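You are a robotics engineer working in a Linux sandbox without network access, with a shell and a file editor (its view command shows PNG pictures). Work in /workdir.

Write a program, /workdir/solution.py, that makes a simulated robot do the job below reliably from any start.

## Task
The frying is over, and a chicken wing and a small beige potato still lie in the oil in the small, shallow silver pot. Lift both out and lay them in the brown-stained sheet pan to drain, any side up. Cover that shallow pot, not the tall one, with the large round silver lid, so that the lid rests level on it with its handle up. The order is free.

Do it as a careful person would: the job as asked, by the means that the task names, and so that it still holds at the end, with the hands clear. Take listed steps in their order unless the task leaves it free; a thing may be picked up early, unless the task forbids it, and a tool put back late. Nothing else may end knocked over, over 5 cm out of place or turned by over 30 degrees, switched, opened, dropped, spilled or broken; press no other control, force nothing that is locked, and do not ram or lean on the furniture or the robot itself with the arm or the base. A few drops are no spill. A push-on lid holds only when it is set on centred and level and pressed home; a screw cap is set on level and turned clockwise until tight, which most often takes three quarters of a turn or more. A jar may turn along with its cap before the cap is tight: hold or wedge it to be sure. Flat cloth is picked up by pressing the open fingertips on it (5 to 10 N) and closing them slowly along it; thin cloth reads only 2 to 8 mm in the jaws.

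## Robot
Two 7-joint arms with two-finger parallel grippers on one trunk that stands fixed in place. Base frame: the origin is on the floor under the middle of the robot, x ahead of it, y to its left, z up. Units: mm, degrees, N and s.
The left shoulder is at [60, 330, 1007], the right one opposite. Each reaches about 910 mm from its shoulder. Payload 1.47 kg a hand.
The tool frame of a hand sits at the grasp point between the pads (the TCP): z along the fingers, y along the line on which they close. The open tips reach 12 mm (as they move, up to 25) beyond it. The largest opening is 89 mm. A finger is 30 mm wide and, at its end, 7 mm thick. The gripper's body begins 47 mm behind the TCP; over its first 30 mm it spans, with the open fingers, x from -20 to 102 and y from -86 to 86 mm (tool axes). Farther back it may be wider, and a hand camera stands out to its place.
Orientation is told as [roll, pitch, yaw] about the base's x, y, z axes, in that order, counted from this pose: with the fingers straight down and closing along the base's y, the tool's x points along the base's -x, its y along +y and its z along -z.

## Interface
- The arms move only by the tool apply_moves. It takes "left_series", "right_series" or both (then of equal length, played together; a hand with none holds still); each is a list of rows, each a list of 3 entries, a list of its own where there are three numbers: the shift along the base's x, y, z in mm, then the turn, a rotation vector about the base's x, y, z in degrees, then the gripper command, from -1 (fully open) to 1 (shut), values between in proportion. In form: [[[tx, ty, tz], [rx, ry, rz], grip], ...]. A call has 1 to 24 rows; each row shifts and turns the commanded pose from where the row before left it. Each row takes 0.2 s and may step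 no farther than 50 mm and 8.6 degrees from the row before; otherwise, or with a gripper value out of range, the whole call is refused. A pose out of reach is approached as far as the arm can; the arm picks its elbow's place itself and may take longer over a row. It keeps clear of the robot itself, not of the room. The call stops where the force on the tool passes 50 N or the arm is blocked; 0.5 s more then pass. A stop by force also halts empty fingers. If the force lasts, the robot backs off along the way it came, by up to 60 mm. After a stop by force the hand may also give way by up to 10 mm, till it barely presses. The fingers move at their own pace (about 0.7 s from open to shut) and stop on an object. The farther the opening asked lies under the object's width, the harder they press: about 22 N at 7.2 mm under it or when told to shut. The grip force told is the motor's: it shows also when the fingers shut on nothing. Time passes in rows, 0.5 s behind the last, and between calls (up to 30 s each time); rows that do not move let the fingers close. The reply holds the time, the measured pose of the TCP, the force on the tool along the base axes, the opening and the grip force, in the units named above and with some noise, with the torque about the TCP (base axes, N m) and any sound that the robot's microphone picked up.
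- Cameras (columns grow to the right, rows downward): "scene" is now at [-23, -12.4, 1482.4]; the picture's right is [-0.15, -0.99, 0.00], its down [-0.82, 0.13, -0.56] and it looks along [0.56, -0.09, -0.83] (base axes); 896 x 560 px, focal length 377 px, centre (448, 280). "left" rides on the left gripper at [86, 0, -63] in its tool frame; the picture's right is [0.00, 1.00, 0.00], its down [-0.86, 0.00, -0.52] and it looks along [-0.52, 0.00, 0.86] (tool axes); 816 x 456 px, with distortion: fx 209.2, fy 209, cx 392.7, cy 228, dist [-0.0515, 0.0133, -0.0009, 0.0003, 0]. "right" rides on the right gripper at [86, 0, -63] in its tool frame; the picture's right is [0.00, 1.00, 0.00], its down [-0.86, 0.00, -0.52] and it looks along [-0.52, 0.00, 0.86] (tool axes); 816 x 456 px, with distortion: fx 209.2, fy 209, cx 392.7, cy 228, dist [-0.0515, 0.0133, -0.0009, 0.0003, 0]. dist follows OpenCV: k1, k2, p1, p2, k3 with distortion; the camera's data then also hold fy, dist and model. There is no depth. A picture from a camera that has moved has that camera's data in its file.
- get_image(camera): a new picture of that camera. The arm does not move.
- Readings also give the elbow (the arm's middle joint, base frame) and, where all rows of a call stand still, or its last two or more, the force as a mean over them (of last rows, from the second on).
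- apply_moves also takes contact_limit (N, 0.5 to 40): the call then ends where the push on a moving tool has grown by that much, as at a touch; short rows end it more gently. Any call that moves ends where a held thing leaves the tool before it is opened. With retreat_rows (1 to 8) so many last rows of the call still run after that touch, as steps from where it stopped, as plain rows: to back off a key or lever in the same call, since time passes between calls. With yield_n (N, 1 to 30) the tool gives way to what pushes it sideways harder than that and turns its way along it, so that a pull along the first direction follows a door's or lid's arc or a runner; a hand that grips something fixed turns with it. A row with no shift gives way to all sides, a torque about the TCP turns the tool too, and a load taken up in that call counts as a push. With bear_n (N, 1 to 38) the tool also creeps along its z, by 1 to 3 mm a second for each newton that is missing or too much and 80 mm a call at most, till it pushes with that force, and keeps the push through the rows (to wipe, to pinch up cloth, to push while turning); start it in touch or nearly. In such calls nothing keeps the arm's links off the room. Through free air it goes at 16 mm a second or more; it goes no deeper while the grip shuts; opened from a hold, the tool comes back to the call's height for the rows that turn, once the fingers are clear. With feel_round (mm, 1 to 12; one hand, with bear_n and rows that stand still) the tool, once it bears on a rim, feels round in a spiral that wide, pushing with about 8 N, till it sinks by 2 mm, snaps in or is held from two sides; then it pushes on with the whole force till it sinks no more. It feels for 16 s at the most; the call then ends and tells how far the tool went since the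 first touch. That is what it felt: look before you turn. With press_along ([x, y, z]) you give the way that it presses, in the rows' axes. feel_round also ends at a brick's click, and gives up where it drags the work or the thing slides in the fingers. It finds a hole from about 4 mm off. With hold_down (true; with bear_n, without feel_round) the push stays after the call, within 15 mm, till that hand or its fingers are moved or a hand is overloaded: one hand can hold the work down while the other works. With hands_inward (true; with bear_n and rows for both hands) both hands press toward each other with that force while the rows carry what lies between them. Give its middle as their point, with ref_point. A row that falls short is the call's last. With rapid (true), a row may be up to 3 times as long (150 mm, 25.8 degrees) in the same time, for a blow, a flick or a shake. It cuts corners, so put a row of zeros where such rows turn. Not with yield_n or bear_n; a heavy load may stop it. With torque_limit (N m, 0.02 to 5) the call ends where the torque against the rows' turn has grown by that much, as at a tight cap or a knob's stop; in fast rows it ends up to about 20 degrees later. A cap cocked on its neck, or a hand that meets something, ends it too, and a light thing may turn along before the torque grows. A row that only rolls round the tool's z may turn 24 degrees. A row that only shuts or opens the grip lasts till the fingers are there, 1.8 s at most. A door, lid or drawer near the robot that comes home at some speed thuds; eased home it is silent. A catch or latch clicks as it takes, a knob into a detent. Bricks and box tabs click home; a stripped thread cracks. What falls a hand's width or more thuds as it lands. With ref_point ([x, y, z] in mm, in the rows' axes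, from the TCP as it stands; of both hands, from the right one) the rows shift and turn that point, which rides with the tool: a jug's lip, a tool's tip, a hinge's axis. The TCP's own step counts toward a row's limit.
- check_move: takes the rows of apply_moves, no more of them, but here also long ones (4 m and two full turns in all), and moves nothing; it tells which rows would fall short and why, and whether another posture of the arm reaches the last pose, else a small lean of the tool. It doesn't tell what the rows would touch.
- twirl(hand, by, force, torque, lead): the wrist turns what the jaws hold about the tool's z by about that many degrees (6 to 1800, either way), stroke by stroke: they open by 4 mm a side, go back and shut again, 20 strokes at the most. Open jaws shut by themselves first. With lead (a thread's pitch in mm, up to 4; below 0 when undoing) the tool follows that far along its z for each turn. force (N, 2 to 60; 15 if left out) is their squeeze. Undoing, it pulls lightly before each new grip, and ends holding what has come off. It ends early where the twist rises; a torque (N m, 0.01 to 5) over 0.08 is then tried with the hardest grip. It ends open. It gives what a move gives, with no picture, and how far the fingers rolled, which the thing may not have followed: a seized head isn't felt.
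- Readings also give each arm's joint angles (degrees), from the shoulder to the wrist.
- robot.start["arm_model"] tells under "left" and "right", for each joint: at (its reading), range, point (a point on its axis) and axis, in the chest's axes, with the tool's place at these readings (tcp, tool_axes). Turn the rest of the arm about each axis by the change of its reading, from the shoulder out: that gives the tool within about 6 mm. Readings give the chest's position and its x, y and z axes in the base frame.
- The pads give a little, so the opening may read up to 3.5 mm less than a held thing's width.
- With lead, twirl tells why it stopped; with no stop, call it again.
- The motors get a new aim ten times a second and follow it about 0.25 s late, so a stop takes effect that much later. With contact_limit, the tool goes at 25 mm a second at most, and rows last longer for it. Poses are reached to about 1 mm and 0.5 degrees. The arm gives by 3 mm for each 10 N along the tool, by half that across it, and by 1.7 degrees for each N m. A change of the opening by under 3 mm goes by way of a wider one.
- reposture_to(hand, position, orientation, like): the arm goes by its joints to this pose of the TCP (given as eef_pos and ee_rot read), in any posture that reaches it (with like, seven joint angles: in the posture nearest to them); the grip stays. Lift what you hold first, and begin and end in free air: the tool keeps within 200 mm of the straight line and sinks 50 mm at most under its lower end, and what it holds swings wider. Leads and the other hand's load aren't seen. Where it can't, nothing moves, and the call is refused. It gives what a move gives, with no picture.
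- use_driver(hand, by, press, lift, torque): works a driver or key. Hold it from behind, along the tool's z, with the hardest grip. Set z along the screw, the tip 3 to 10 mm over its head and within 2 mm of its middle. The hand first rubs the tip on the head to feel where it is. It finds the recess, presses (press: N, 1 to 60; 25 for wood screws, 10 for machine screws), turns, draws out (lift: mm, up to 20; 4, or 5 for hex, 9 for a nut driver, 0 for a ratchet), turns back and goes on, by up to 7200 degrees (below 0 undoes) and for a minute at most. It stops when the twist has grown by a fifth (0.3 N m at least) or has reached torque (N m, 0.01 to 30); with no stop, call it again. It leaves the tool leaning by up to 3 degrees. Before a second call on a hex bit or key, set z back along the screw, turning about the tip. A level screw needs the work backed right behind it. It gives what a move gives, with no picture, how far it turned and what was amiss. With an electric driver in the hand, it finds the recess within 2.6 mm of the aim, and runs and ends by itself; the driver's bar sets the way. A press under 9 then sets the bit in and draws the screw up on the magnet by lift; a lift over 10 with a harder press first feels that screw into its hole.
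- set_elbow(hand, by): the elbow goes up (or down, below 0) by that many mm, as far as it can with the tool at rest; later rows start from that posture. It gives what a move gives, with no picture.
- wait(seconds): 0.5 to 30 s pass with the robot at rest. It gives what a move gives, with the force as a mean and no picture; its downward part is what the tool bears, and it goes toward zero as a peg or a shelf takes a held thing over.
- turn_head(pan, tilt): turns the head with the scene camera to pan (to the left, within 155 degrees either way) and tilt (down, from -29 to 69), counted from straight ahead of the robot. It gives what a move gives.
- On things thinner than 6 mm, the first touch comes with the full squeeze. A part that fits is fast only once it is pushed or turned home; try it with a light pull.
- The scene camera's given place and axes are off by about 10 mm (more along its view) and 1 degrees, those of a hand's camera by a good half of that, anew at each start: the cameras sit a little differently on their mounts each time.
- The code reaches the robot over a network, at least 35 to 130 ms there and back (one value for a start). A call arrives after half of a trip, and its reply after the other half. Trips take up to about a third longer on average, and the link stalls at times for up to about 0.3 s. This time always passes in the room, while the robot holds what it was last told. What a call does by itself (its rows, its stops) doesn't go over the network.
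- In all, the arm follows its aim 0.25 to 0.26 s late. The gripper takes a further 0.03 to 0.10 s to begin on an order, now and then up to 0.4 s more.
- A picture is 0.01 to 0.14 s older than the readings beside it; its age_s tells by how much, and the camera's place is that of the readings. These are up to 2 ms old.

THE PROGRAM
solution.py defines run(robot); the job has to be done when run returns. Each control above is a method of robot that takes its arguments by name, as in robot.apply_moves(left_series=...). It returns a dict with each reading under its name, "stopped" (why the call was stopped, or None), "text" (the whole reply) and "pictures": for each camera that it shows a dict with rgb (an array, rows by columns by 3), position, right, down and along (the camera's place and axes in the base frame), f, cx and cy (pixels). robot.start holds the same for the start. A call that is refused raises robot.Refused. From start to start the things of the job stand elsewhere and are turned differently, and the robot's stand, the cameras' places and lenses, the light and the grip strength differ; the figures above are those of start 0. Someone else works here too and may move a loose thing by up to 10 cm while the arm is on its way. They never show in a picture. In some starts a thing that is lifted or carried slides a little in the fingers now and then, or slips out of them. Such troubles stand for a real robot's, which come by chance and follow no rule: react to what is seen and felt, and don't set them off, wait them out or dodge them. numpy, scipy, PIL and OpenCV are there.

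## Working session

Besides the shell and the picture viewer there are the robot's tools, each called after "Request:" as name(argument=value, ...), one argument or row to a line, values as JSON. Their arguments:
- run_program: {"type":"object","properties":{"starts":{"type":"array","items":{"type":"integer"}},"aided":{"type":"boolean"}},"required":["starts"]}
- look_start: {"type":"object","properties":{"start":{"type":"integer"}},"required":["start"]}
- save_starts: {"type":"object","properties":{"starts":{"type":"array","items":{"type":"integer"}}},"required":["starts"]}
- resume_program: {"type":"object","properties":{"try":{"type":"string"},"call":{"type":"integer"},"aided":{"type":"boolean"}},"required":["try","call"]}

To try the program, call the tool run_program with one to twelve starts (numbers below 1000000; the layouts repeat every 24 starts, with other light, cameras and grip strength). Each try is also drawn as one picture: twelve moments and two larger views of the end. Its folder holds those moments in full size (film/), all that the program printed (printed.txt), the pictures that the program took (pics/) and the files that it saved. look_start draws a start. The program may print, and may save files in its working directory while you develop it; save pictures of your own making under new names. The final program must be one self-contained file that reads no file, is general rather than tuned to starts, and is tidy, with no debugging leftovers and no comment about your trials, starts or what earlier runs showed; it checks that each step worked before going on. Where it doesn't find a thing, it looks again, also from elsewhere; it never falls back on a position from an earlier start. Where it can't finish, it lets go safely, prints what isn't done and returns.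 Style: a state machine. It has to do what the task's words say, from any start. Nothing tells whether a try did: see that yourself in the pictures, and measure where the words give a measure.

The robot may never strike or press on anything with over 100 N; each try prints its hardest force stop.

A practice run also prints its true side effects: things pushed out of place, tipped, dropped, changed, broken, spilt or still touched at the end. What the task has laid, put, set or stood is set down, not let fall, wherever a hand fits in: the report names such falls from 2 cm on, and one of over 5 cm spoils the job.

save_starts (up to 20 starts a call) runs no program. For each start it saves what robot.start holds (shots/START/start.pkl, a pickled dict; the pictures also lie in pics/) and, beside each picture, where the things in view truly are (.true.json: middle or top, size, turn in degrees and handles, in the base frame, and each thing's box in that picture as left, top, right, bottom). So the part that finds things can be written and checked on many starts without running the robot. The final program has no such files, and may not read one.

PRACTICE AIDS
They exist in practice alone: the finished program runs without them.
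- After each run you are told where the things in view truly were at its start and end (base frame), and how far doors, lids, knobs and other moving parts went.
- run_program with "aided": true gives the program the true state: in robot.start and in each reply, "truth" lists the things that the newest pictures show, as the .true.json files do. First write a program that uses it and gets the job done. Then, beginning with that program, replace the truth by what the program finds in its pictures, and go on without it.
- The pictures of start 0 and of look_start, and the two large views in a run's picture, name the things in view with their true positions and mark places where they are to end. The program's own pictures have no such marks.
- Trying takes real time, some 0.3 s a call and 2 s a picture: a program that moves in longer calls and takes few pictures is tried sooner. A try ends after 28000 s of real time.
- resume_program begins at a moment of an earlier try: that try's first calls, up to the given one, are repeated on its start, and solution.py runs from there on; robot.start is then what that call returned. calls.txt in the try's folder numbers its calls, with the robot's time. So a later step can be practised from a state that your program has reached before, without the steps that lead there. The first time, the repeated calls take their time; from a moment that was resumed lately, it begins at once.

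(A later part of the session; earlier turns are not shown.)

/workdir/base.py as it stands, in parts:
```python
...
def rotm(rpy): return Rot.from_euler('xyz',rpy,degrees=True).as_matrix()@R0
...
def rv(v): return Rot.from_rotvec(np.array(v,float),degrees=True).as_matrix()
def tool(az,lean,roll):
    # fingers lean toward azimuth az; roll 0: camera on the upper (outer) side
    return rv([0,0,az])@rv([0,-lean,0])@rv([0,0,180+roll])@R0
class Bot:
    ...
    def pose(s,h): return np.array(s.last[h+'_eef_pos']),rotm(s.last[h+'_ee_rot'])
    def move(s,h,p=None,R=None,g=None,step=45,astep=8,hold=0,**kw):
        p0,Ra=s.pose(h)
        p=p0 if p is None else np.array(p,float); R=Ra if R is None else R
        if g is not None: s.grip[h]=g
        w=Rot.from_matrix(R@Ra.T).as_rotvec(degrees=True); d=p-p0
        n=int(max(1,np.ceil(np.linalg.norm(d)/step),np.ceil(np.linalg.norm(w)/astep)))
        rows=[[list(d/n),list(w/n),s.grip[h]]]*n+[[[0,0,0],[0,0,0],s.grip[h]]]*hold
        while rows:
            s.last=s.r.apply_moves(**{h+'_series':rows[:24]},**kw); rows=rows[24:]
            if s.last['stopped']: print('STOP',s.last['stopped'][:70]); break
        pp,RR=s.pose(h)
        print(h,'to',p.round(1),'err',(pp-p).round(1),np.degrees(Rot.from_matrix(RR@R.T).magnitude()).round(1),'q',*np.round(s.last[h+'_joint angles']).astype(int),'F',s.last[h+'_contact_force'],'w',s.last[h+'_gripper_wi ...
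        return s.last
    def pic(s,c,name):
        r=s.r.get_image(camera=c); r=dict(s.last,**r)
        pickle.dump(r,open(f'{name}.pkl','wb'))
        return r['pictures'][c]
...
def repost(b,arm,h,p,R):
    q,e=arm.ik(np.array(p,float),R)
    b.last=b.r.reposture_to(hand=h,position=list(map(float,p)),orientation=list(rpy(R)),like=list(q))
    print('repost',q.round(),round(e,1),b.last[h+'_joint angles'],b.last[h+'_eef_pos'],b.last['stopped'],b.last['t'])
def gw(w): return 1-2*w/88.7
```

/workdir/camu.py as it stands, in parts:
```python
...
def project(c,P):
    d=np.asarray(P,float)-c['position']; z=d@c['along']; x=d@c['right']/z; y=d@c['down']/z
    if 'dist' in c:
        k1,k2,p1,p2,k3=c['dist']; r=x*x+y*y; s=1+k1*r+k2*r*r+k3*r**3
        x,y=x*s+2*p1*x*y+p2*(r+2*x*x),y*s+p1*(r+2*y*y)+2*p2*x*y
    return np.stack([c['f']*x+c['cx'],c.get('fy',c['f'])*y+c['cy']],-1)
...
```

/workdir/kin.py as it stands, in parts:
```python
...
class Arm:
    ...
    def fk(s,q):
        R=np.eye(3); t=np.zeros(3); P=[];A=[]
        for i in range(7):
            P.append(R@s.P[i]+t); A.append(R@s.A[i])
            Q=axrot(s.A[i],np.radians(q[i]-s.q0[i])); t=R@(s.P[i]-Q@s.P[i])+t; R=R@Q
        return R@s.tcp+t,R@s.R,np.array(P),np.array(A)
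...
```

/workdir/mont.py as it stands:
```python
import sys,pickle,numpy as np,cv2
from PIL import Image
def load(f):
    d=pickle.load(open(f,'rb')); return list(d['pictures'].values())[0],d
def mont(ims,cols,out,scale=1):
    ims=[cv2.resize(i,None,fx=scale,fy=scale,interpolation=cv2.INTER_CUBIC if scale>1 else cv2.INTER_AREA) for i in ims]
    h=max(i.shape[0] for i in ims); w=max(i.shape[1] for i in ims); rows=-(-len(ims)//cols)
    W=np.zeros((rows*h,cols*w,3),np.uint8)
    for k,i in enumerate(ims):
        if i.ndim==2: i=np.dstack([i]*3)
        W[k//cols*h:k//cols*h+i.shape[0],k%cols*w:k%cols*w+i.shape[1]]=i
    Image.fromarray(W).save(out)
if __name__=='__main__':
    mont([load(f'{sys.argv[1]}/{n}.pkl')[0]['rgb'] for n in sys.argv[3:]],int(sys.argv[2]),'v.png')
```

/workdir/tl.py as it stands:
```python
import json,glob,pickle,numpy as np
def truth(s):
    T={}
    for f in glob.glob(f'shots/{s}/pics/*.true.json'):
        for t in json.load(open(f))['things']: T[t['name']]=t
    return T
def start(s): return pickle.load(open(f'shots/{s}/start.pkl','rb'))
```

View /workdir/v.png

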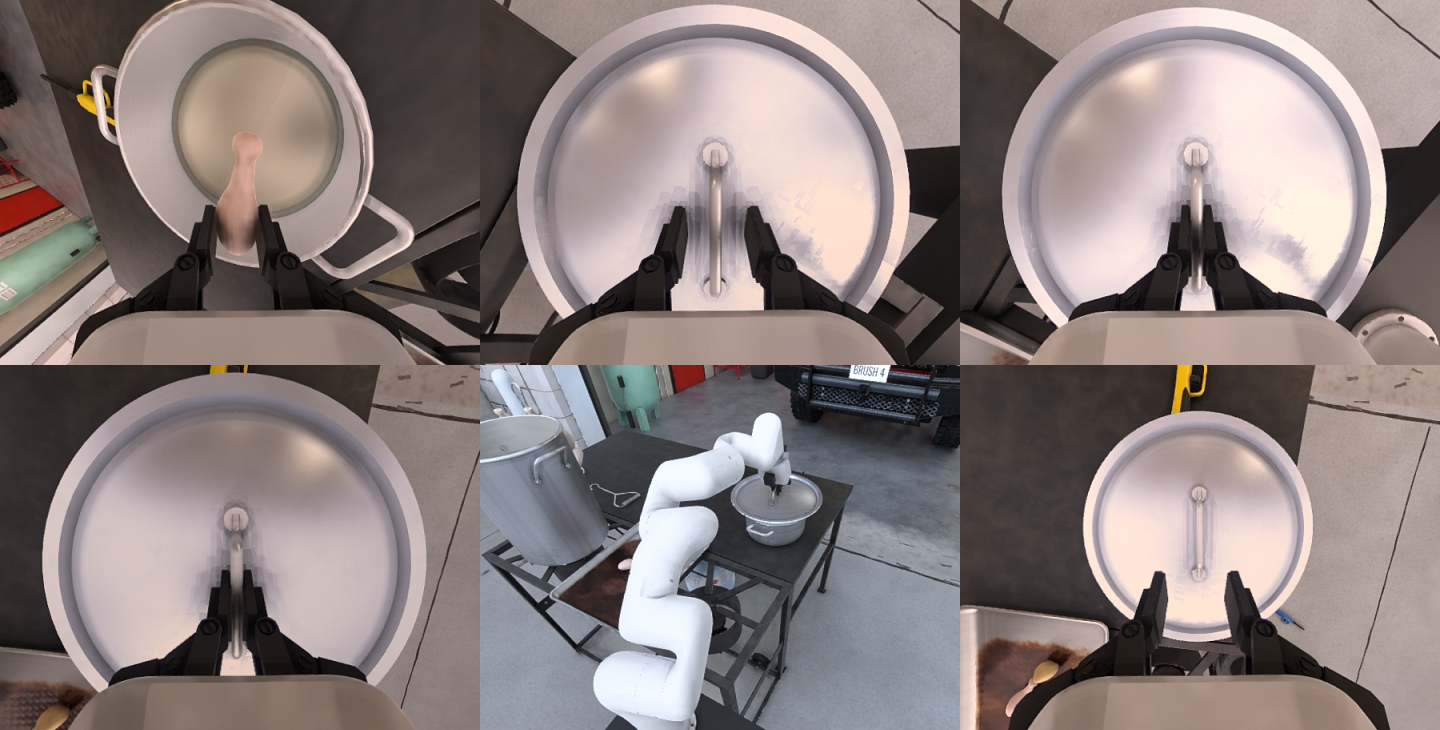

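```bash
cd /workdir; cat > body.py <<'E'
def run(robot):
    b=Bot(robot); h='right'; arm=Arm(robot.start,h); al=Arm(robot.start,'left')
    b.move('left',b.pose('left')[0]*[1,1,0]+[0,0,1200]); b.move('left',[250,400,1200],tool(20,0,180))
    repost(b,arm,h,[560,-300,1150],tool(3,30,0)); b.pic(h,'a0'); b.pic('scene','s0')
    def pot():
        b.last['truth']=robot.get_image(camera=h)['truth']; print([ (t['name'][:6],t['centre'],t['yaw']) for t in b.last['truth'] if 'centre' in t and 'lid' not in t['name']])
    u=rv([0,0,2.7])[:,0]; c=np.array([912,-290,0]); R=tool(2.7,11,90); T=c-112*u+[0,0,832]; p=T-R[:,2]*24
    b.move(h,p+[-8,0,60],R,g=gw(28)); b.move(h,p,R,contact_limit=3); b.pic(h,'a1')
    for k in range(3):
        b.move(h,b.pose(h)[0]-u*28,R,contact_limit=20)
    print(robot.wait(seconds=.5)[h+'_contact_force']); pot()
    for k in range(3):
        b.move(h,b.pose(h)[0]+u*31,R,contact_limit=20)
    pot(); b.move(h,b.pose(h)[0]-u*9,R); b.move(h,b.pose(h)[0]+[-30,0,80],R); pot()
    # is the box on the back of the hand solid: lower it on to the rim
    R=tool(2.7,40,0); box=np.array([-60,0,-82]); q=c-112*u+[0,0,852]; p=q-R@box
    b.move(h,p+[-30,0,110],R,g=1); b.move(h,p+[0,0,30],R,contact_limit=3); b.move(h,p-[0,0,15],R,contact_limit=3); print(b.last[h+'_wrist_torque']); b.pic('scene','s1')
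    b.move(h,p+[-30,0,110],R)
    for l in (20,25,30,35):
        R=tool(2.7,l,0); p0,R0_=b.pose(h); d=np.array([60,-330,900])+u*900-p0
        print(l,robot.check_move(**{h+'_series':[[list(d),list(Rot.from_matrix(R@R0_.T).as_rotvec(degrees=True)),1]]}))
    R=tool(2.7,25,0); b.move(h,np.array([60,-330,930])+u*860,R);  print(np.linalg.norm(arm.fk(b.last[h+'_joint angles'])[2][5]-arm.P[1]))
E
cat base.py kin.py body.py > solution.py
```

```text
(no output)
```

Request:
run_program(
  starts=[14],
  aided=true,
)

```text
start 14: the program ran to its end; ended at 40 s after 30 calls; force stops 0; side effects: none; picture: runs/009_start14/film.png
truly, at the start (base frame, mm): stained sheet pan top [707.0, 328.0, 755.0], turned 43.0 degrees; new potato middle [944.0, -328.0, 771.0], turned -135.0 degrees; pot lid middle [508.0, -41.0, 775.0], turned 111.0 degrees; shallow fry pot middle [912.0, -290.0, 802.0], turned -45.0 degrees; stained sheet pan middle [707.0, 328.0, 765.0], turned 44.0 degrees
truly, at the end (base frame, mm): chicken wing middle [876.0, -265.0, 772.0], turned -137.0 degrees; stained sheet pan top [707.0, 328.0, 755.0], turned 43.0 degrees; new potato middle [942.0, -329.0, 773.0], turned -136.0 degrees; pot lid middle [508.0, -41.0, 775.0], turned 111.0 degrees; shallow fry pot middle [910.0, -295.0, 802.0], turned -47.0 degrees; gas lighter middle [1168.0, -475.0, 763.0], turned -45.0 degrees; yellow lighter trigger middle [1143.0, -459.0, 763.0], slid to -0.0 (shut 0.0, open 9.0)
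truly, parts that move: yellow lighter trigger slides from 0 (shut) to 9 (open) mm: -0 at the start, -0 to -0 on the way, -0 at the end
'right hand would fall short': 'row 1 (row 1: the arm is stretched; short by 56.0 mm and 6.0 degrees; no clear posture reaches the last pose from here)', 'truth': [{'name': 'chicken wing', 'centre': [876.0, -265.0, 772.0], 'size': [95.0, 37.0, 33.0], 'yaw': -137.0, 'tilt': 14, 'foot_top_z': [750.0, 794.0]}, {'name': 'stained sheet pan', 'top': [707.0, 328.0, 755.0], 'size': [290.0, 410.0], 'yaw': 43.0}, {'name': 'new potato', 'centre': [942.0, -329.0, 773.0], 'size': [52.0, 40.0, 34.0], 'yaw': -136.0, 'tilt': 12, 'foot_top_z': [751.0, 794.0]}, {'name': 'pot lid', 'centre': [508.0, -41.0, 775.0], 'size': [330.0, 330.0, 45.0], 'yaw': 111.0, 'tilt': 0, 'foot_top_z': [752.0, 797.0], 'handles': [[508.0, -41.0, 792.0]]}, {'name': 'shallow fry pot', 'centre': [910.0, -295.0, 802.0], 'size': [329.0, 230.0, 100.0], 'yaw': -47.0, 'tilt': 0, 'foot_top_z': [752.0, 852.0], 'handles': [[803.0, -179.0, 840.0], [1016.0, -410.0, 840.0]]}, {'name': 'gas lighter', 'centre': [1168.0, -475.0, 763.0], 'size': [272.0, 57.0, 23.0], 'yaw': -45.0, 'tilt': 0, 'foot_top_z': [752.0, 775.0]}], 'pictures': {}}
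35 {'stopped': None, 'text': 'right hand would fall short: row 1 (row 1: the arm is stretched; short by 47.0 mm and 2.0 degrees; no clear posture reaches the last pose from here)', 'right hand would fall short': 'row 1 (row 1: the arm is stretched; short by 47.0 mm and 2.0 degrees; no clear posture reaches the last pose from here)', 'truth': [{'name': 'chicken wing', 'centre': [876.0, -265.0, 772.0], 'size': [95.0, 37.0, 33.0], 'yaw': -137.0, 'tilt': 14, 'foot_top_z': [750.0, 794.0]}, {'name': 'stained sheet pan', 'top': [707.0, 328.0, 755.0], 'size': [290.0, 410.0], 'yaw': 43.0}, {'name': 'new potato', 'centre': [942.0, -329.0, 773.0], 'size': [52.0, 40.0, 34.0], 'yaw': -136.0, 'tilt': 12, 'foot_top_z': [751.0, 794.0]}, {'name': 'pot lid', 'centre': [508.0, -41.0, 775.0], 'size': [330.0, 330.0, 45.0], 'yaw': 111.0, 'tilt': 0, 'foot_top_z': [752.0, 797.0], 'handles': [[508.0, -41.0, 792.0]]}, {'name': 'shallow fry pot', 'centre': [910.0, -295.0, 802.0], 'size': [329.0, 230.0, 100.0], 'yaw': -47.0, 'tilt': 0, 'foot_top_z': [752.0, 852.0], 'handles': [[803.0, -179.0, 840.0], [1016.0, -410.0, 840.0]]}, {'name': 'gas lighter', 'centre': [1168.0, -475.0, 763.0], 'size': [272.0, 57.0, 23.0], 'yaw': -45.0, 'tilt': 0, 'foot_top_z': [752.0, 775.0]}], 'pictures': {}}
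right to [ 919.  -289.5  930. ] err [-23.3   0.5   6.9] 7.2 q 6 70 -13 26 14 53 -4 F [0.1, 0.6, 0.2] w 0.1
648.6547338171579
```

```bash
cd /workdir; cut -c1-330 runs/009_start14/printed.txt | head -24; python3 -c "
from mont import *
mont([load(f'runs/009_start14/{n}.pkl')[0]['rgb'][:456] for n in 'a0 s0 a1 s1'.split()],2,'v.png',.8)"
```

```text
left to [ 434.5  159.3 1200. ] err [ 0.  -0.6 -0.2] 0.1 q 50 -8 -22 86 -3 101 -153 F [-0.1, 0.2, -0.2] w 89.0
left to [ 250.  400. 1200.] err [ 0.5 -0.3 -0.4] 0.3 q 37 -52 -21 112 -19 117 -145 F [0.4, -0.4, -0.6] w 89.0
repost [  3. -18.   0. 116.  -0.  51.   1.] 0.0 [5.1, -17.5, -1.4, 116.3, -0.8, 51.4, 1.0] [560.1, -300.2, 1150.3] None 7.5
right to [ 787.6 -295.5  915.6] err [-0.1 -0.4 -1.9] 0.5 q 2 49 0 57 0 63 -90 F [0.3, 0.1, -0.2] w 27.7
right to [ 795.6 -295.5  855.6] err [0.6 1.2 1.4] 0.1 q 2 54 0 57 0 58 -90 F [1.2, -0.5, -0.3] w 27.7
right to [ 768.2 -295.6  857. ] err [0.8 0.4 1.1] 0.4 q 3 46 0 71 -1 52 -89 F [3.9, 0.5, 0.0] w 28.2
right to [ 741.  -296.5  858.1] err [ 1.5 -0.8  0.7] 0.2 q 2 40 1 82 -1 48 -90 F [4.1, 0.4, 1.4] w 28.5
right to [ 714.5 -298.6  858.8] err [-0.6 -0.1 -0.6] 0.3 q 2 34 1 91 -1 44 -90 F [4.2, -0.5, 1.9] w 28.5
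[4.6, 0.6, 1.2]
[('chicke', [805.0, -266.0, 772.0], -135.0), ('new po', [871.0, -333.0, 771.0], -136.0), ('shallo', [839.0, -294.0, 802.0], -45.0)]
right to [ 744.9 -297.2  858.2] err [-2.7 -0.3 -2. ] 0.8 q 2 41 1 80 -1 49 -89 F [-4.0, -0.2, 2.1] w 28.4
right to [ 773.2 -296.   856.2] err [0.6 0.  0. ] 0.3 q 2 48 1 68 -1 53 -90 F [-2.7, -0.5, 1.0] w 28.4
right to [ 804.8 -294.5  856.2] err [-0.1 -0.3  0. ] 0.5 q 2 57 1 52 -1 60 -89 F [-4.2, -0.1, 1.5] w 28.4
[('chicke', [876.0, -265.0, 772.0], -137.0), ('new po', [941.0, -331.0, 772.0], -137.0), ('shallo', [910.0, -295.0, 802.0], -47.0), ('gas li', [1168.0, -475.0, 763.0], -45.0)]
right to [ 795.7 -295.2  856.2] err [ 0.9  0.6 -1.2] 0.3 q 2 54 1 57 -1 57 -89 F [-0.3, 0.2, 0.1] w 27.4
right to [ 766.6 -294.6  935. ] err [ 0.3 -0.4  1.1] 0.5 q 2 42 2 66 -1 61 -90 F [-0.1, 0.1, 0.3] w 27.4
[('chicke', [876.0, -265.0, 772.0], -137.0), ('new po', [942.0, -329.0, 773.0], -137.0), ('shallo', [910.0, -295.0, 802.0], -47.0), ('gas li', [1168.0, -475.0, 763.0], -45.0)]
right to [ 868.7 -290.6  937.8] err [-0.8  0.9 -0.3] 0.7 q 11 49 -13 69 19 24 -11 F [-0.2, -0.3, 0.0] w 0.1
right to [ 898.7 -290.6  857.8] err [-0.2  0.1 -0.2] 0.2 q 9 64 -12 55 19 22 -10 F [-0.4, 0.2, 0.8] w 0.1
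STOP stopped in row 1 (right hand): the force on the tool changed by as muc
right to [ 898.7 -290.6  812.8] err [0.6 0.  8. ] 0.5 q 9 68 -11 54 18 20 -9 F [0.4, 0.0, 0.8] w 0.1
[0.02, 0.04, 0.0]
right to [ 868.7 -290.6  937.8] err [-1.8 -1.4 -3. ] 0.3 q 11 48 -12 70 17 24 -10 F [0.3, 0.0, -0.2] w 0.1
20 {'stopped': None, 'text': 'right hand would fall short: row 1 (row 1: the arm is stretched; short by 64.0 mm and 13.0 degrees; no clear posture reaches the last pose from here)', 'right hand would fall short': 'row 1 (row 1: the arm is stretched; short by 64.0 mm and 13.0 degrees; no clear posture reaches the last pose from h
```

View /workdir/v.png

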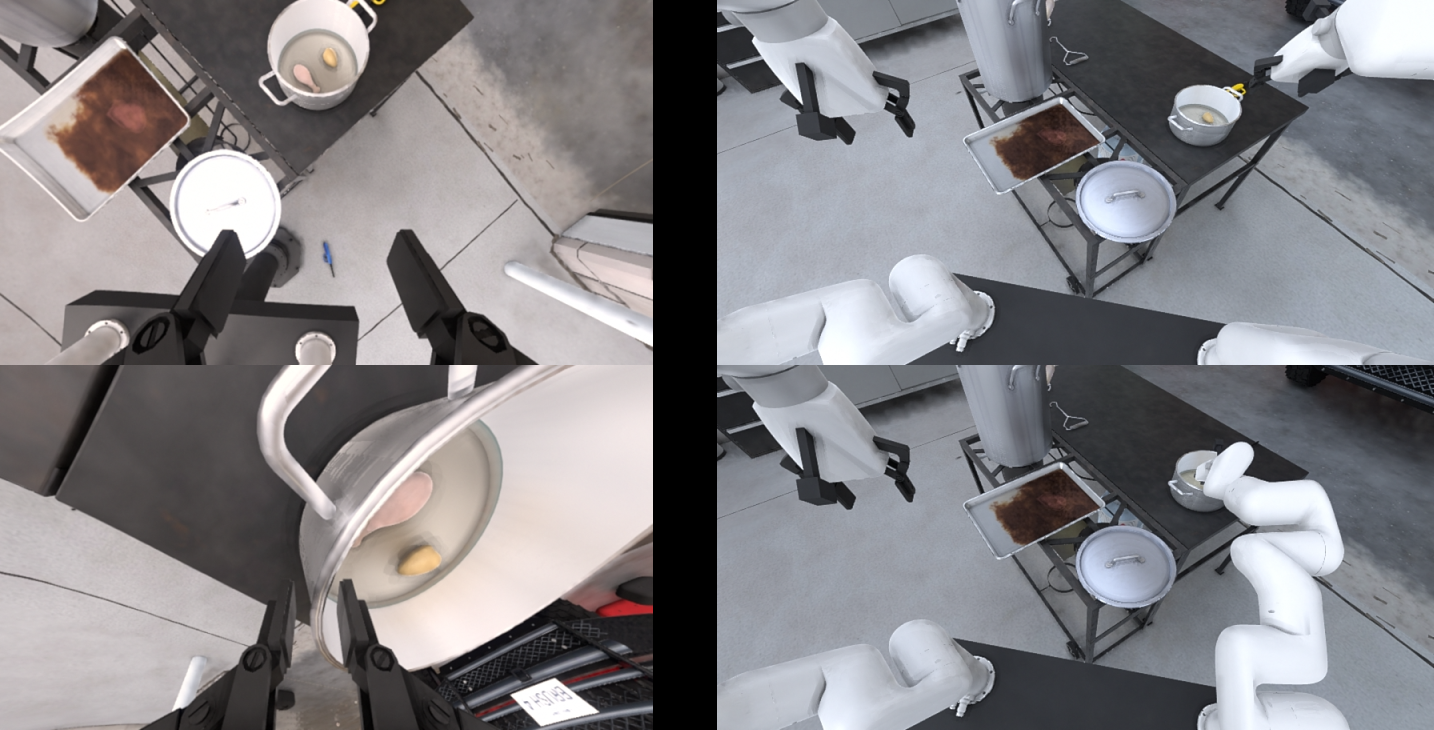

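```bash
cd /workdir; python3 -c "
from tl import *; from base import *; from camu import *; from mont import *
np.set_printoptions(precision=1,suppress=True)
ims=[]
for s in list(range(24)):
  d=start(s)
  for h in ('left','right'):
    c=d['pictures'][h]; R=rotm(d[h+'_ee_rot']); p=np.array(d[h+'_eef_pos'])
    if s<5 or s==14: print(s,h,(c['position']-p)@R,(c['along']@R*100),c['f'],c['cx'],c['cy'],c['dist']*100,c['rgb'].shape)
    if s in (0,1,2,14):
      im=cv2.resize((255*(c['rgb']/255.)**.6).astype(np.uint8),None,fx=2,fy=2,interpolation=cv2.INTER_CUBIC)
      for sg in (1,-1):
        for x in (15,-15):
          for y in (44.3,51.3):
            for z in (12,-25):
              u=project(c,p+R@[x,sg*y,z]); cv2.circle(im,(int(u[0]*2+.5),int(u[1]*2+.5)),2,(255,0,0),-1)
      ims.append(im[500:820,400:1200])
mont(ims,2,'v.png')
"
```

```text
0 left [ 86.1   0.3 -63.8] [-51.7  -0.1  85.6] 209.2 392.7 228.0 [-5.1  1.3 -0.1  0.   0. ] (456, 816, 3)
0 right [ 87.3   0.5 -61.6] [-51.7  -0.1  85.6] 209.2 392.7 228.0 [-5.1  1.3 -0.1  0.   0. ] (456, 816, 3)
1 left [ 86.6  -0.6 -63.3] [-51.8   0.   85.5] 209.2 392.7 228.0 [-5.1  1.3 -0.1  0.   0. ] (456, 816, 3)
1 right [ 86.1  -0.7 -62. ] [-51.8   0.   85.5] 209.2 392.7 228.0 [-5.1  1.3 -0.1  0.   0. ] (456, 816, 3)
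2 left [ 86.3   0.1 -63.4] [-51.8  -0.   85.5] 209.2 392.7 228.0 [-5.1  1.3 -0.1  0.   0. ] (456, 816, 3)
2 right [ 86.9  -0.7 -61.7] [-51.8  -0.1  85.6] 209.2 392.7 228.0 [-5.1  1.3 -0.1  0.   0. ] (456, 816, 3)
3 left [ 86.1  -0.1 -63.3] [-51.6  -0.2  85.6] 209.2 392.7 228.0 [-5.1  1.3 -0.1  0.   0. ] (456, 816, 3)
3 right [ 85.7   0.6 -62.4] [-51.6  -0.2  85.6] 209.2 392.7 228.0 [-5.1  1.3 -0.1  0.   0. ] (456, 816, 3)
4 left [ 86.2   0.2 -63.4] [-51.7   0.   85.6] 209.2 392.7 228.0 [-5.1  1.3 -0.1  0.   0. ] (456, 816, 3)
4 right [ 86.9   0.6 -62.1] [-51.7  -0.   85.6] 209.2 392.7 228.0 [-5.1  1.3 -0.1  0.   0. ] (456, 816, 3)
14 left [ 86.3  -0.2 -63.4] [-51.7  -0.1  85.6] 209.2 392.7 228.0 [-5.1  1.3 -0.1  0.   0. ] (456, 816, 3)
14 right [ 86.3  -0.5 -62.3] [-51.7  -0.1  85.6] 209.2 392.7 228.0 [-5.1  1.3 -0.1  0.   0. ] (456, 816, 3)
```

View /workdir/v.png

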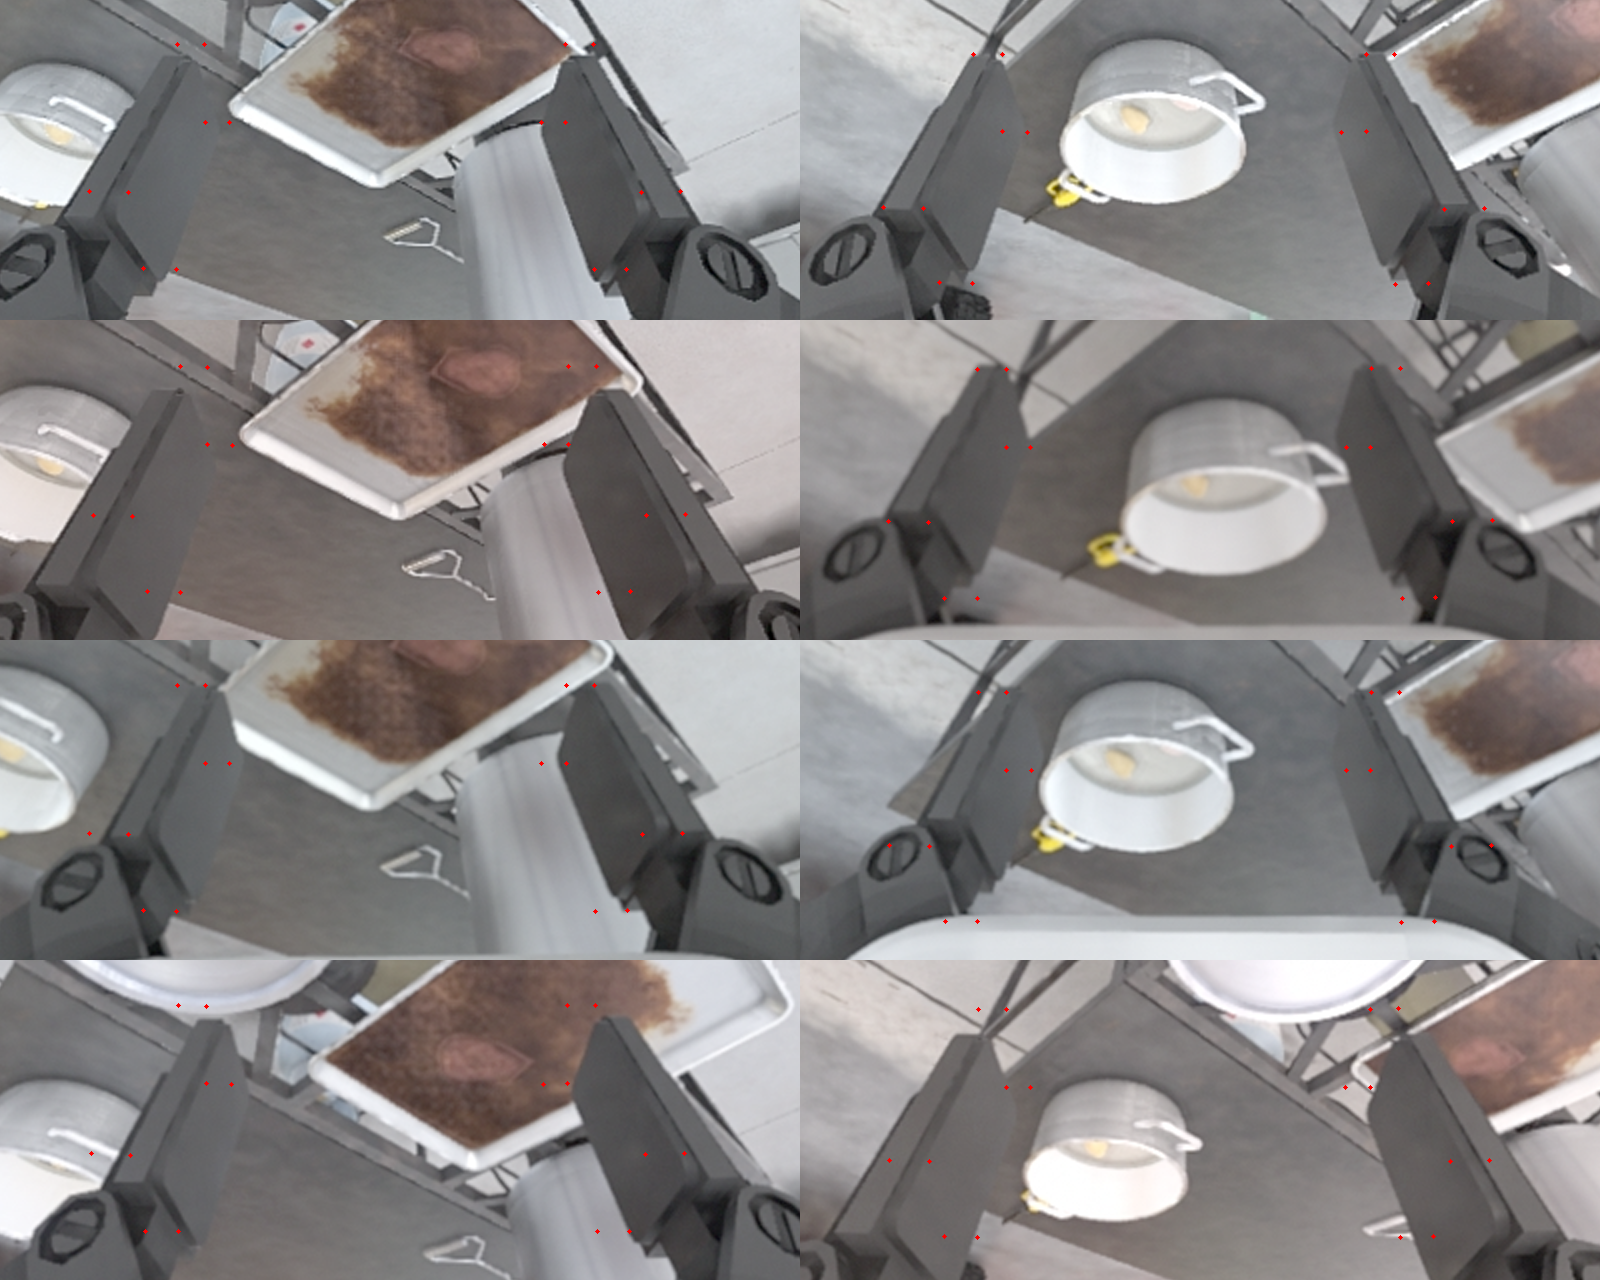

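```bash
cd /workdir; cat > body.py <<'E'
def run(robot):
    b=Bot(robot); arms={h:Arm(robot.start,h) for h in ('left','right')}
    T={t['name']:t for t in robot.start['truth']}
    pot=np.array(T['shallow fry pot']['centre'])+[0,0,50]; lid=np.array(T['pot lid']['centre']); pan=T['stained sheet pan']; pan=np.array(pan.get('top',pan.get('centre')))
    for h,sg in (('left',1),('right',-1)):
        repost(b,arms[h],h,arms[h].P[0]+rv([0,0,75*sg])@[330,0,190],tool(75*sg,0,0))
    b.pic('scene','s0')
    h='left' if pot[1]>0 else 'right'; S=arms[h].P[0]
    def az(p): return np.degrees(np.arctan2(p[1]-S[1],p[0]-S[0]))
    def view(p,R,d,name,ahead=0.):
        along=R@[-.517,0,.856]; up=R@[.856,0,.517]
        c=p-d*along-ahead*d*up
        b.move(h,c-R@[86,0,-63],R,hold=2); b.pic(h,name)
    a=az(pot)
    b.move(h,S+rv([0,0,a])@[480,0,170],tool(a,30,0),hold=2); b.pic(h,'o0')
    view(pot,tool(a,33,0),200,'p0',.2)
    view(pot,tool(a+35,42,0),210,'p1',.2)
    view(pot,tool(a-35,42,0),210,'p2',.2)
    view(pot,tool(a,58,0),230,'p3',.2)
    view(pot,tool(a-10,35,55),230,'p4',.2)
    view(pot,tool(a+10,35,-55),230,'p5',.2)
    a=az(pan); d=np.linalg.norm((pan-S)[:2])
    b.move(h,S+rv([0,0,a])@[min(d-130,700),0,20],tool(a,31,0),hold=2); b.pic(h,'n0')
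    a=az(lid); d=np.linalg.norm((lid-S)[:2])
    b.move(h,S+rv([0,0,a])@[max(d-30,330),0,-70],tool(a,12,0),hold=2); b.pic(h,'l0')
    b.move(h,S+rv([0,0,a])@[max(d,330),0,-120],tool(a,0,0),hold=2); b.pic(h,'l1')
E
sed -i "s/^        print(h,'to'/        if np.linalg.norm(pp-p)>8 or s.last['stopped']: print(h,'to'/; s/^    print('repost'/    if b.last['stopped']: print('repost'/" base.py
cat base.py kin.py body.py > solution.py
```

```text
(no output)
```

Request:
run_program(
  starts=[0,1,2,3,4,5,6,7,8,9,10,11],
  aided=true,
)

```text
start 0: the program ran to its end; ended at 31 s after 23 calls; force stops 0; side effects: none; picture: runs/010_start0/film.png
truly, at the start (base frame, mm): chicken wing middle [773.0, -508.0, 772.0], turned -135.0 degrees; stained sheet pan top [718.0, 0.0, 755.0], turned -135.0 degrees; new potato middle [838.0, -575.0, 771.0], turned -135.0 degrees; pot lid middle [316.0, -210.0, 775.0], turned -64.0 degrees; shallow fry pot middle [806.0, -537.0, 802.0], turned -45.0 degrees
truly, at the end (base frame, mm): stained sheet pan top [718.0, 0.0, 755.0], turned -135.0 degrees; new potato middle [838.0, -575.0, 771.0], turned -135.0 degrees; pot lid middle [316.0, -210.0, 775.0], turned -64.0 degrees; shallow fry pot middle [806.0, -537.0, 802.0], turned -45.0 degrees; stained sheet pan middle [718.0, 0.0, 765.0], turned -134.0 degrees
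truly, parts that move: yellow lighter trigger slides from 0 (shut) to 9 (open) mm: -0 at the start, -0 to -0 on the way, -0 at the end

start 1: the program ran to its end; ended at 34 s after 23 calls; force stops 0; side effects: none; picture: runs/010_start1/film.png
truly, at the start (base frame, mm): stained sheet pan top [754.0, 106.0, 755.0], turned -135.0 degrees; new potato middle [873.0, -469.0, 771.0], turned -135.0 degrees; pot lid middle [375.0, -155.0, 775.0], turned -37.0 degrees; shallow fry pot middle [842.0, -431.0, 802.0], turned -45.0 degrees
truly, at the end (base frame, mm): stained sheet pan top [754.0, 106.0, 755.0], turned -135.0 degrees; new potato middle [873.0, -469.0, 771.0], turned -135.0 degrees; pot lid middle [375.0, -155.0, 775.0], turned -37.0 degrees; shallow fry pot middle [842.0, -431.0, 802.0], turned -45.0 degrees
truly, parts that move: yellow lighter trigger slides from 0 (shut) to 9 (open) mm: -0 at the start, -0 to -0 on the way, -0 at the end

start 2: the program ran to its end; ended at 33 s after 23 calls; force stops 0; side effects: none; picture: runs/010_start2/film.png
truly, at the start (base frame, mm): stained sheet pan top [683.0, -35.0, 755.0], turned -135.0 degrees; new potato middle [803.0, -610.0, 771.0], turned -135.0 degrees; pot lid middle [342.0, -243.0, 775.0], turned -52.0 degrees; shallow fry pot middle [771.0, -573.0, 802.0], turned -45.0 degrees
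truly, at the end (base frame, mm): stained sheet pan top [683.0, -35.0, 755.0], turned -135.0 degrees; new potato middle [803.0, -610.0, 771.0], turned -135.0 degrees; pot lid middle [342.0, -243.0, 775.0], turned -52.0 degrees; shallow fry pot middle [771.0, -573.0, 802.0], turned -45.0 degrees; stained sheet pan middle [683.0, -35.0, 765.0], turned -134.0 degrees
truly, parts that move: yellow lighter trigger slides from 0 (shut) to 9 (open) mm: -0 at the start, -0 to -0 on the way, -0 at the end

start 3: the program ran to its end; ended at 32 s after 23 calls; force stops 0; side effects: none; picture: runs/010_start3/film.png
truly, at the start (base frame, mm): stained sheet pan top [718.0, 0.0, 755.0], turned -135.0 degrees; new potato middle [838.0, -575.0, 771.0], turned -135.0 degrees; pot lid middle [371.0, -153.0, 775.0], turned -46.0 degrees; shallow fry pot middle [806.0, -537.0, 802.0], turned -45.0 degrees
truly, at the end (base frame, mm): stained sheet pan top [718.0, 0.0, 755.0], turned -135.0 degrees; new potato middle [838.0, -575.0, 771.0], turned -135.0 degrees; pot lid middle [371.0, -153.0, 775.0], turned -46.0 degrees; shallow fry pot middle [806.0, -537.0, 802.0], turned -45.0 degrees; stained sheet pan middle [718.0, 0.0, 765.0], turned -134.0 degrees
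truly, parts that move: yellow lighter trigger slides from 0 (shut) to 9 (open) mm: -0 at the start, -0 to -0 on the way, -0 at the end

start 4: the program ran to its end; ended at 34 s after 23 calls; force stops 0; side effects: none; picture: runs/010_start4/film.png
truly, at the start (base frame, mm): stained sheet pan top [408.0, 758.0, 755.0], turned -90.0 degrees; new potato middle [899.0, 436.0, 771.0], turned -90.0 degrees; pot lid middle [442.0, 305.0, 775.0], turned -56.0 degrees; shallow fry pot middle [850.0, 440.0, 802.0], turned 0.0 degrees; stained sheet pan middle [408.0, 758.0, 765.0], turned -89.0 degrees
truly, at the end (base frame, mm): stained sheet pan top [408.0, 758.0, 755.0], turned -90.0 degrees; new potato middle [899.0, 436.0, 771.0], turned -90.0 degrees; pot lid middle [442.0, 305.0, 775.0], turned -56.0 degrees; shallow fry pot middle [850.0, 440.0, 802.0], turned 0.0 degrees
truly, parts that move: yellow lighter trigger slides from 0 (shut) to 9 (open) mm: -0 at the start, -0 to -0 on the way, -0 at the end

start 5: the program ran to its end; ended at 35 s after 23 calls; force stops 0; side effects: none; picture: runs/010_start5/film.png
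truly, at the start (base frame, mm): stained sheet pan top [754.0, 106.0, 755.0], turned -135.0 degrees; new potato middle [873.0, -469.0, 771.0], turned -135.0 degrees; pot lid middle [373.0, -110.0, 775.0], turned -61.0 degrees; shallow fry pot middle [842.0, -431.0, 802.0], turned -45.0 degrees
truly, at the end (base frame, mm): stained sheet pan top [754.0, 106.0, 755.0], turned -135.0 degrees; new potato middle [873.0, -469.0, 771.0], turned -135.0 degrees; pot lid middle [373.0, -110.0, 775.0], turned -61.0 degrees; shallow fry pot middle [842.0, -431.0, 802.0], turned -45.0 degrees
truly, parts that move: yellow lighter trigger slides from 0 (shut) to 9 (open) mm: -0 at the start, -0 to -0 on the way, -0 at the end

start 6: the program ran to its end; ended at 35 s after 23 calls; force stops 0; side effects: none; picture: runs/010_start6/film.png
truly, at the start (base frame, mm): stained sheet pan top [754.0, 106.0, 755.0], turned -135.0 degrees; new potato middle [873.0, -469.0, 771.0], turned -135.0 degrees; pot lid middle [389.0, -68.0, 775.0], turned -58.0 degrees; shallow fry pot middle [842.0, -431.0, 802.0], turned -45.0 degrees
truly, at the end (base frame, mm): stained sheet pan top [754.0, 106.0, 755.0], turned -135.0 degrees; new potato middle [873.0, -469.0, 771.0], turned -135.0 degrees; pot lid middle [389.0, -68.0, 775.0], turned -58.0 degrees; shallow fry pot middle [842.0, -431.0, 802.0], turned -45.0 degrees; stained sheet pan middle [754.0, 106.0, 765.0], turned -134.0 degrees
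truly, parts that move: yellow lighter trigger slides from 0 (shut) to 9 (open) mm: -0 at the start, -0 to -0 on the way, -0 at the end

start 7: the program ran to its end; ended at 32 s after 23 calls; force stops 0; side effects: none; picture: runs/010_start7/film.png
truly, at the start (base frame, mm): stained sheet pan top [683.0, -35.0, 755.0], turned -135.0 degrees; new potato middle [803.0, -611.0, 771.0], turned -135.0 degrees; pot lid middle [292.0, -249.0, 775.0], turned 86.0 degrees; shallow fry pot middle [771.0, -573.0, 802.0], turned -45.0 degrees; stained sheet pan middle [683.0, -35.0, 765.0], turned -134.0 degrees
truly, at the end (base frame, mm): stained sheet pan top [683.0, -35.0, 755.0], turned -135.0 degrees; new potato middle [803.0, -611.0, 771.0], turned -135.0 degrees; pot lid middle [292.0, -249.0, 775.0], turned 86.0 degrees; shallow fry pot middle [771.0, -573.0, 802.0], turned -45.0 degrees; stained sheet pan middle [683.0, -35.0, 765.0], turned -134.0 degrees
truly, parts that move: yellow lighter trigger slides from 0 (shut) to 9 (open) mm: -0 at the start, -0 to -0 on the way, -0 at the end

start 8: the program ran to its end; ended at 32 s after 23 calls; force stops 0; side effects: none; picture: runs/010_start8/film.png
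truly, at the start (base frame, mm): chicken wing middle [738.0, -544.0, 772.0], turned -135.0 degrees; stained sheet pan top [683.0, -35.0, 755.0], turned -135.0 degrees; new potato middle [803.0, -610.0, 771.0], turned -135.0 degrees; pot lid middle [327.0, -327.0, 775.0], turned 126.0 degrees; shallow fry pot middle [771.0, -573.0, 802.0], turned -45.0 degrees
truly, at the end (base frame, mm): stained sheet pan top [683.0, -35.0, 755.0], turned -135.0 degrees; new potato middle [803.0, -610.0, 771.0], turned -135.0 degrees; pot lid middle [327.0, -327.0, 775.0], turned 126.0 degrees; shallow fry pot middle [771.0, -573.0, 802.0], turned -45.0 degrees; stained sheet pan middle [683.0, -35.0, 765.0], turned -134.0 degrees
truly, parts that move: yellow lighter trigger slides from 0 (shut) to 9 (open) mm: -0 at the start, -0 to -0 on the way, -0 at the end

start 9: the program ran to its end; ended at 32 s after 23 calls; force stops 0; side effects: none; picture: runs/010_start9/film.png
truly, at the start (base frame, mm): stained sheet pan top [683.0, -35.0, 755.0], turned -135.0 degrees; new potato middle [803.0, -610.0, 771.0], turned -135.0 degrees; pot lid middle [315.0, -228.0, 775.0], turned 128.0 degrees; shallow fry pot middle [771.0, -573.0, 802.0], turned -45.0 degrees; stained sheet pan middle [683.0, -35.0, 765.0], turned -134.0 degrees
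truly, at the end (base frame, mm): stained sheet pan top [683.0, -35.0, 755.0], turned -135.0 degrees; new potato middle [803.0, -610.0, 771.0], turned -135.0 degrees; pot lid middle [315.0, -228.0, 775.0], turned 128.0 degrees; shallow fry pot middle [771.0, -573.0, 802.0], turned -45.0 degrees; stained sheet pan middle [683.0, -35.0, 765.0], turned -134.0 degrees
truly, parts that move: yellow lighter trigger slides from 0 (shut) to 9 (open) mm: -0 at the start, -0 to -0 on the way, -0 at the end

start 10: the program ran to its end; ended at 34 s after 23 calls; force stops 0; side effects: none; picture: runs/010_start10/film.png
truly, at the start (base frame, mm): stained sheet pan top [754.0, 106.0, 755.0], turned -135.0 degrees; new potato middle [873.0, -469.0, 771.0], turned -135.0 degrees; pot lid middle [395.0, -102.0, 775.0], turned -109.0 degrees; shallow fry pot middle [842.0, -431.0, 802.0], turned -45.0 degrees
truly, at the end (base frame, mm): stained sheet pan top [754.0, 106.0, 755.0], turned -135.0 degrees; pot lid middle [395.0, -102.0, 775.0], turned -109.0 degrees; shallow fry pot middle [842.0, -431.0, 802.0], turned -45.0 degrees; stained sheet pan middle [754.0, 106.0, 765.0], turned -134.0 degrees
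truly, parts that move: yellow lighter trigger slides from 0 (shut) to 9 (open) mm: -0 at the start, -0 to -0 on the way, -0 at the end

start 11: the program ran to its end; ended at 34 s after 23 calls; force stops 0; side effects: none; picture: runs/010_start11/film.png
truly, at the start (base frame, mm): stained sheet pan top [754.0, 106.0, 755.0], turned -135.0 degrees; new potato middle [873.0, -469.0, 771.0], turned -135.0 degrees; pot lid middle [484.0, -232.0, 775.0], turned -34.0 degrees; shallow fry pot middle [842.0, -431.0, 802.0], turned -45.0 degrees
truly, at the end (base frame, mm): stained sheet pan top [754.0, 106.0, 755.0], turned -135.0 degrees; new potato middle [873.0, -469.0, 771.0], turned -135.0 degrees; pot lid middle [484.0, -232.0, 775.0], turned -34.0 degrees; shallow fry pot middle [842.0, -431.0, 802.0], turned -45.0 degrees
truly, parts that move: yellow lighter trigger slides from 0 (shut) to 9 (open) mm: -0 at the start, -0 to -0 on the way, -0 at the end
```

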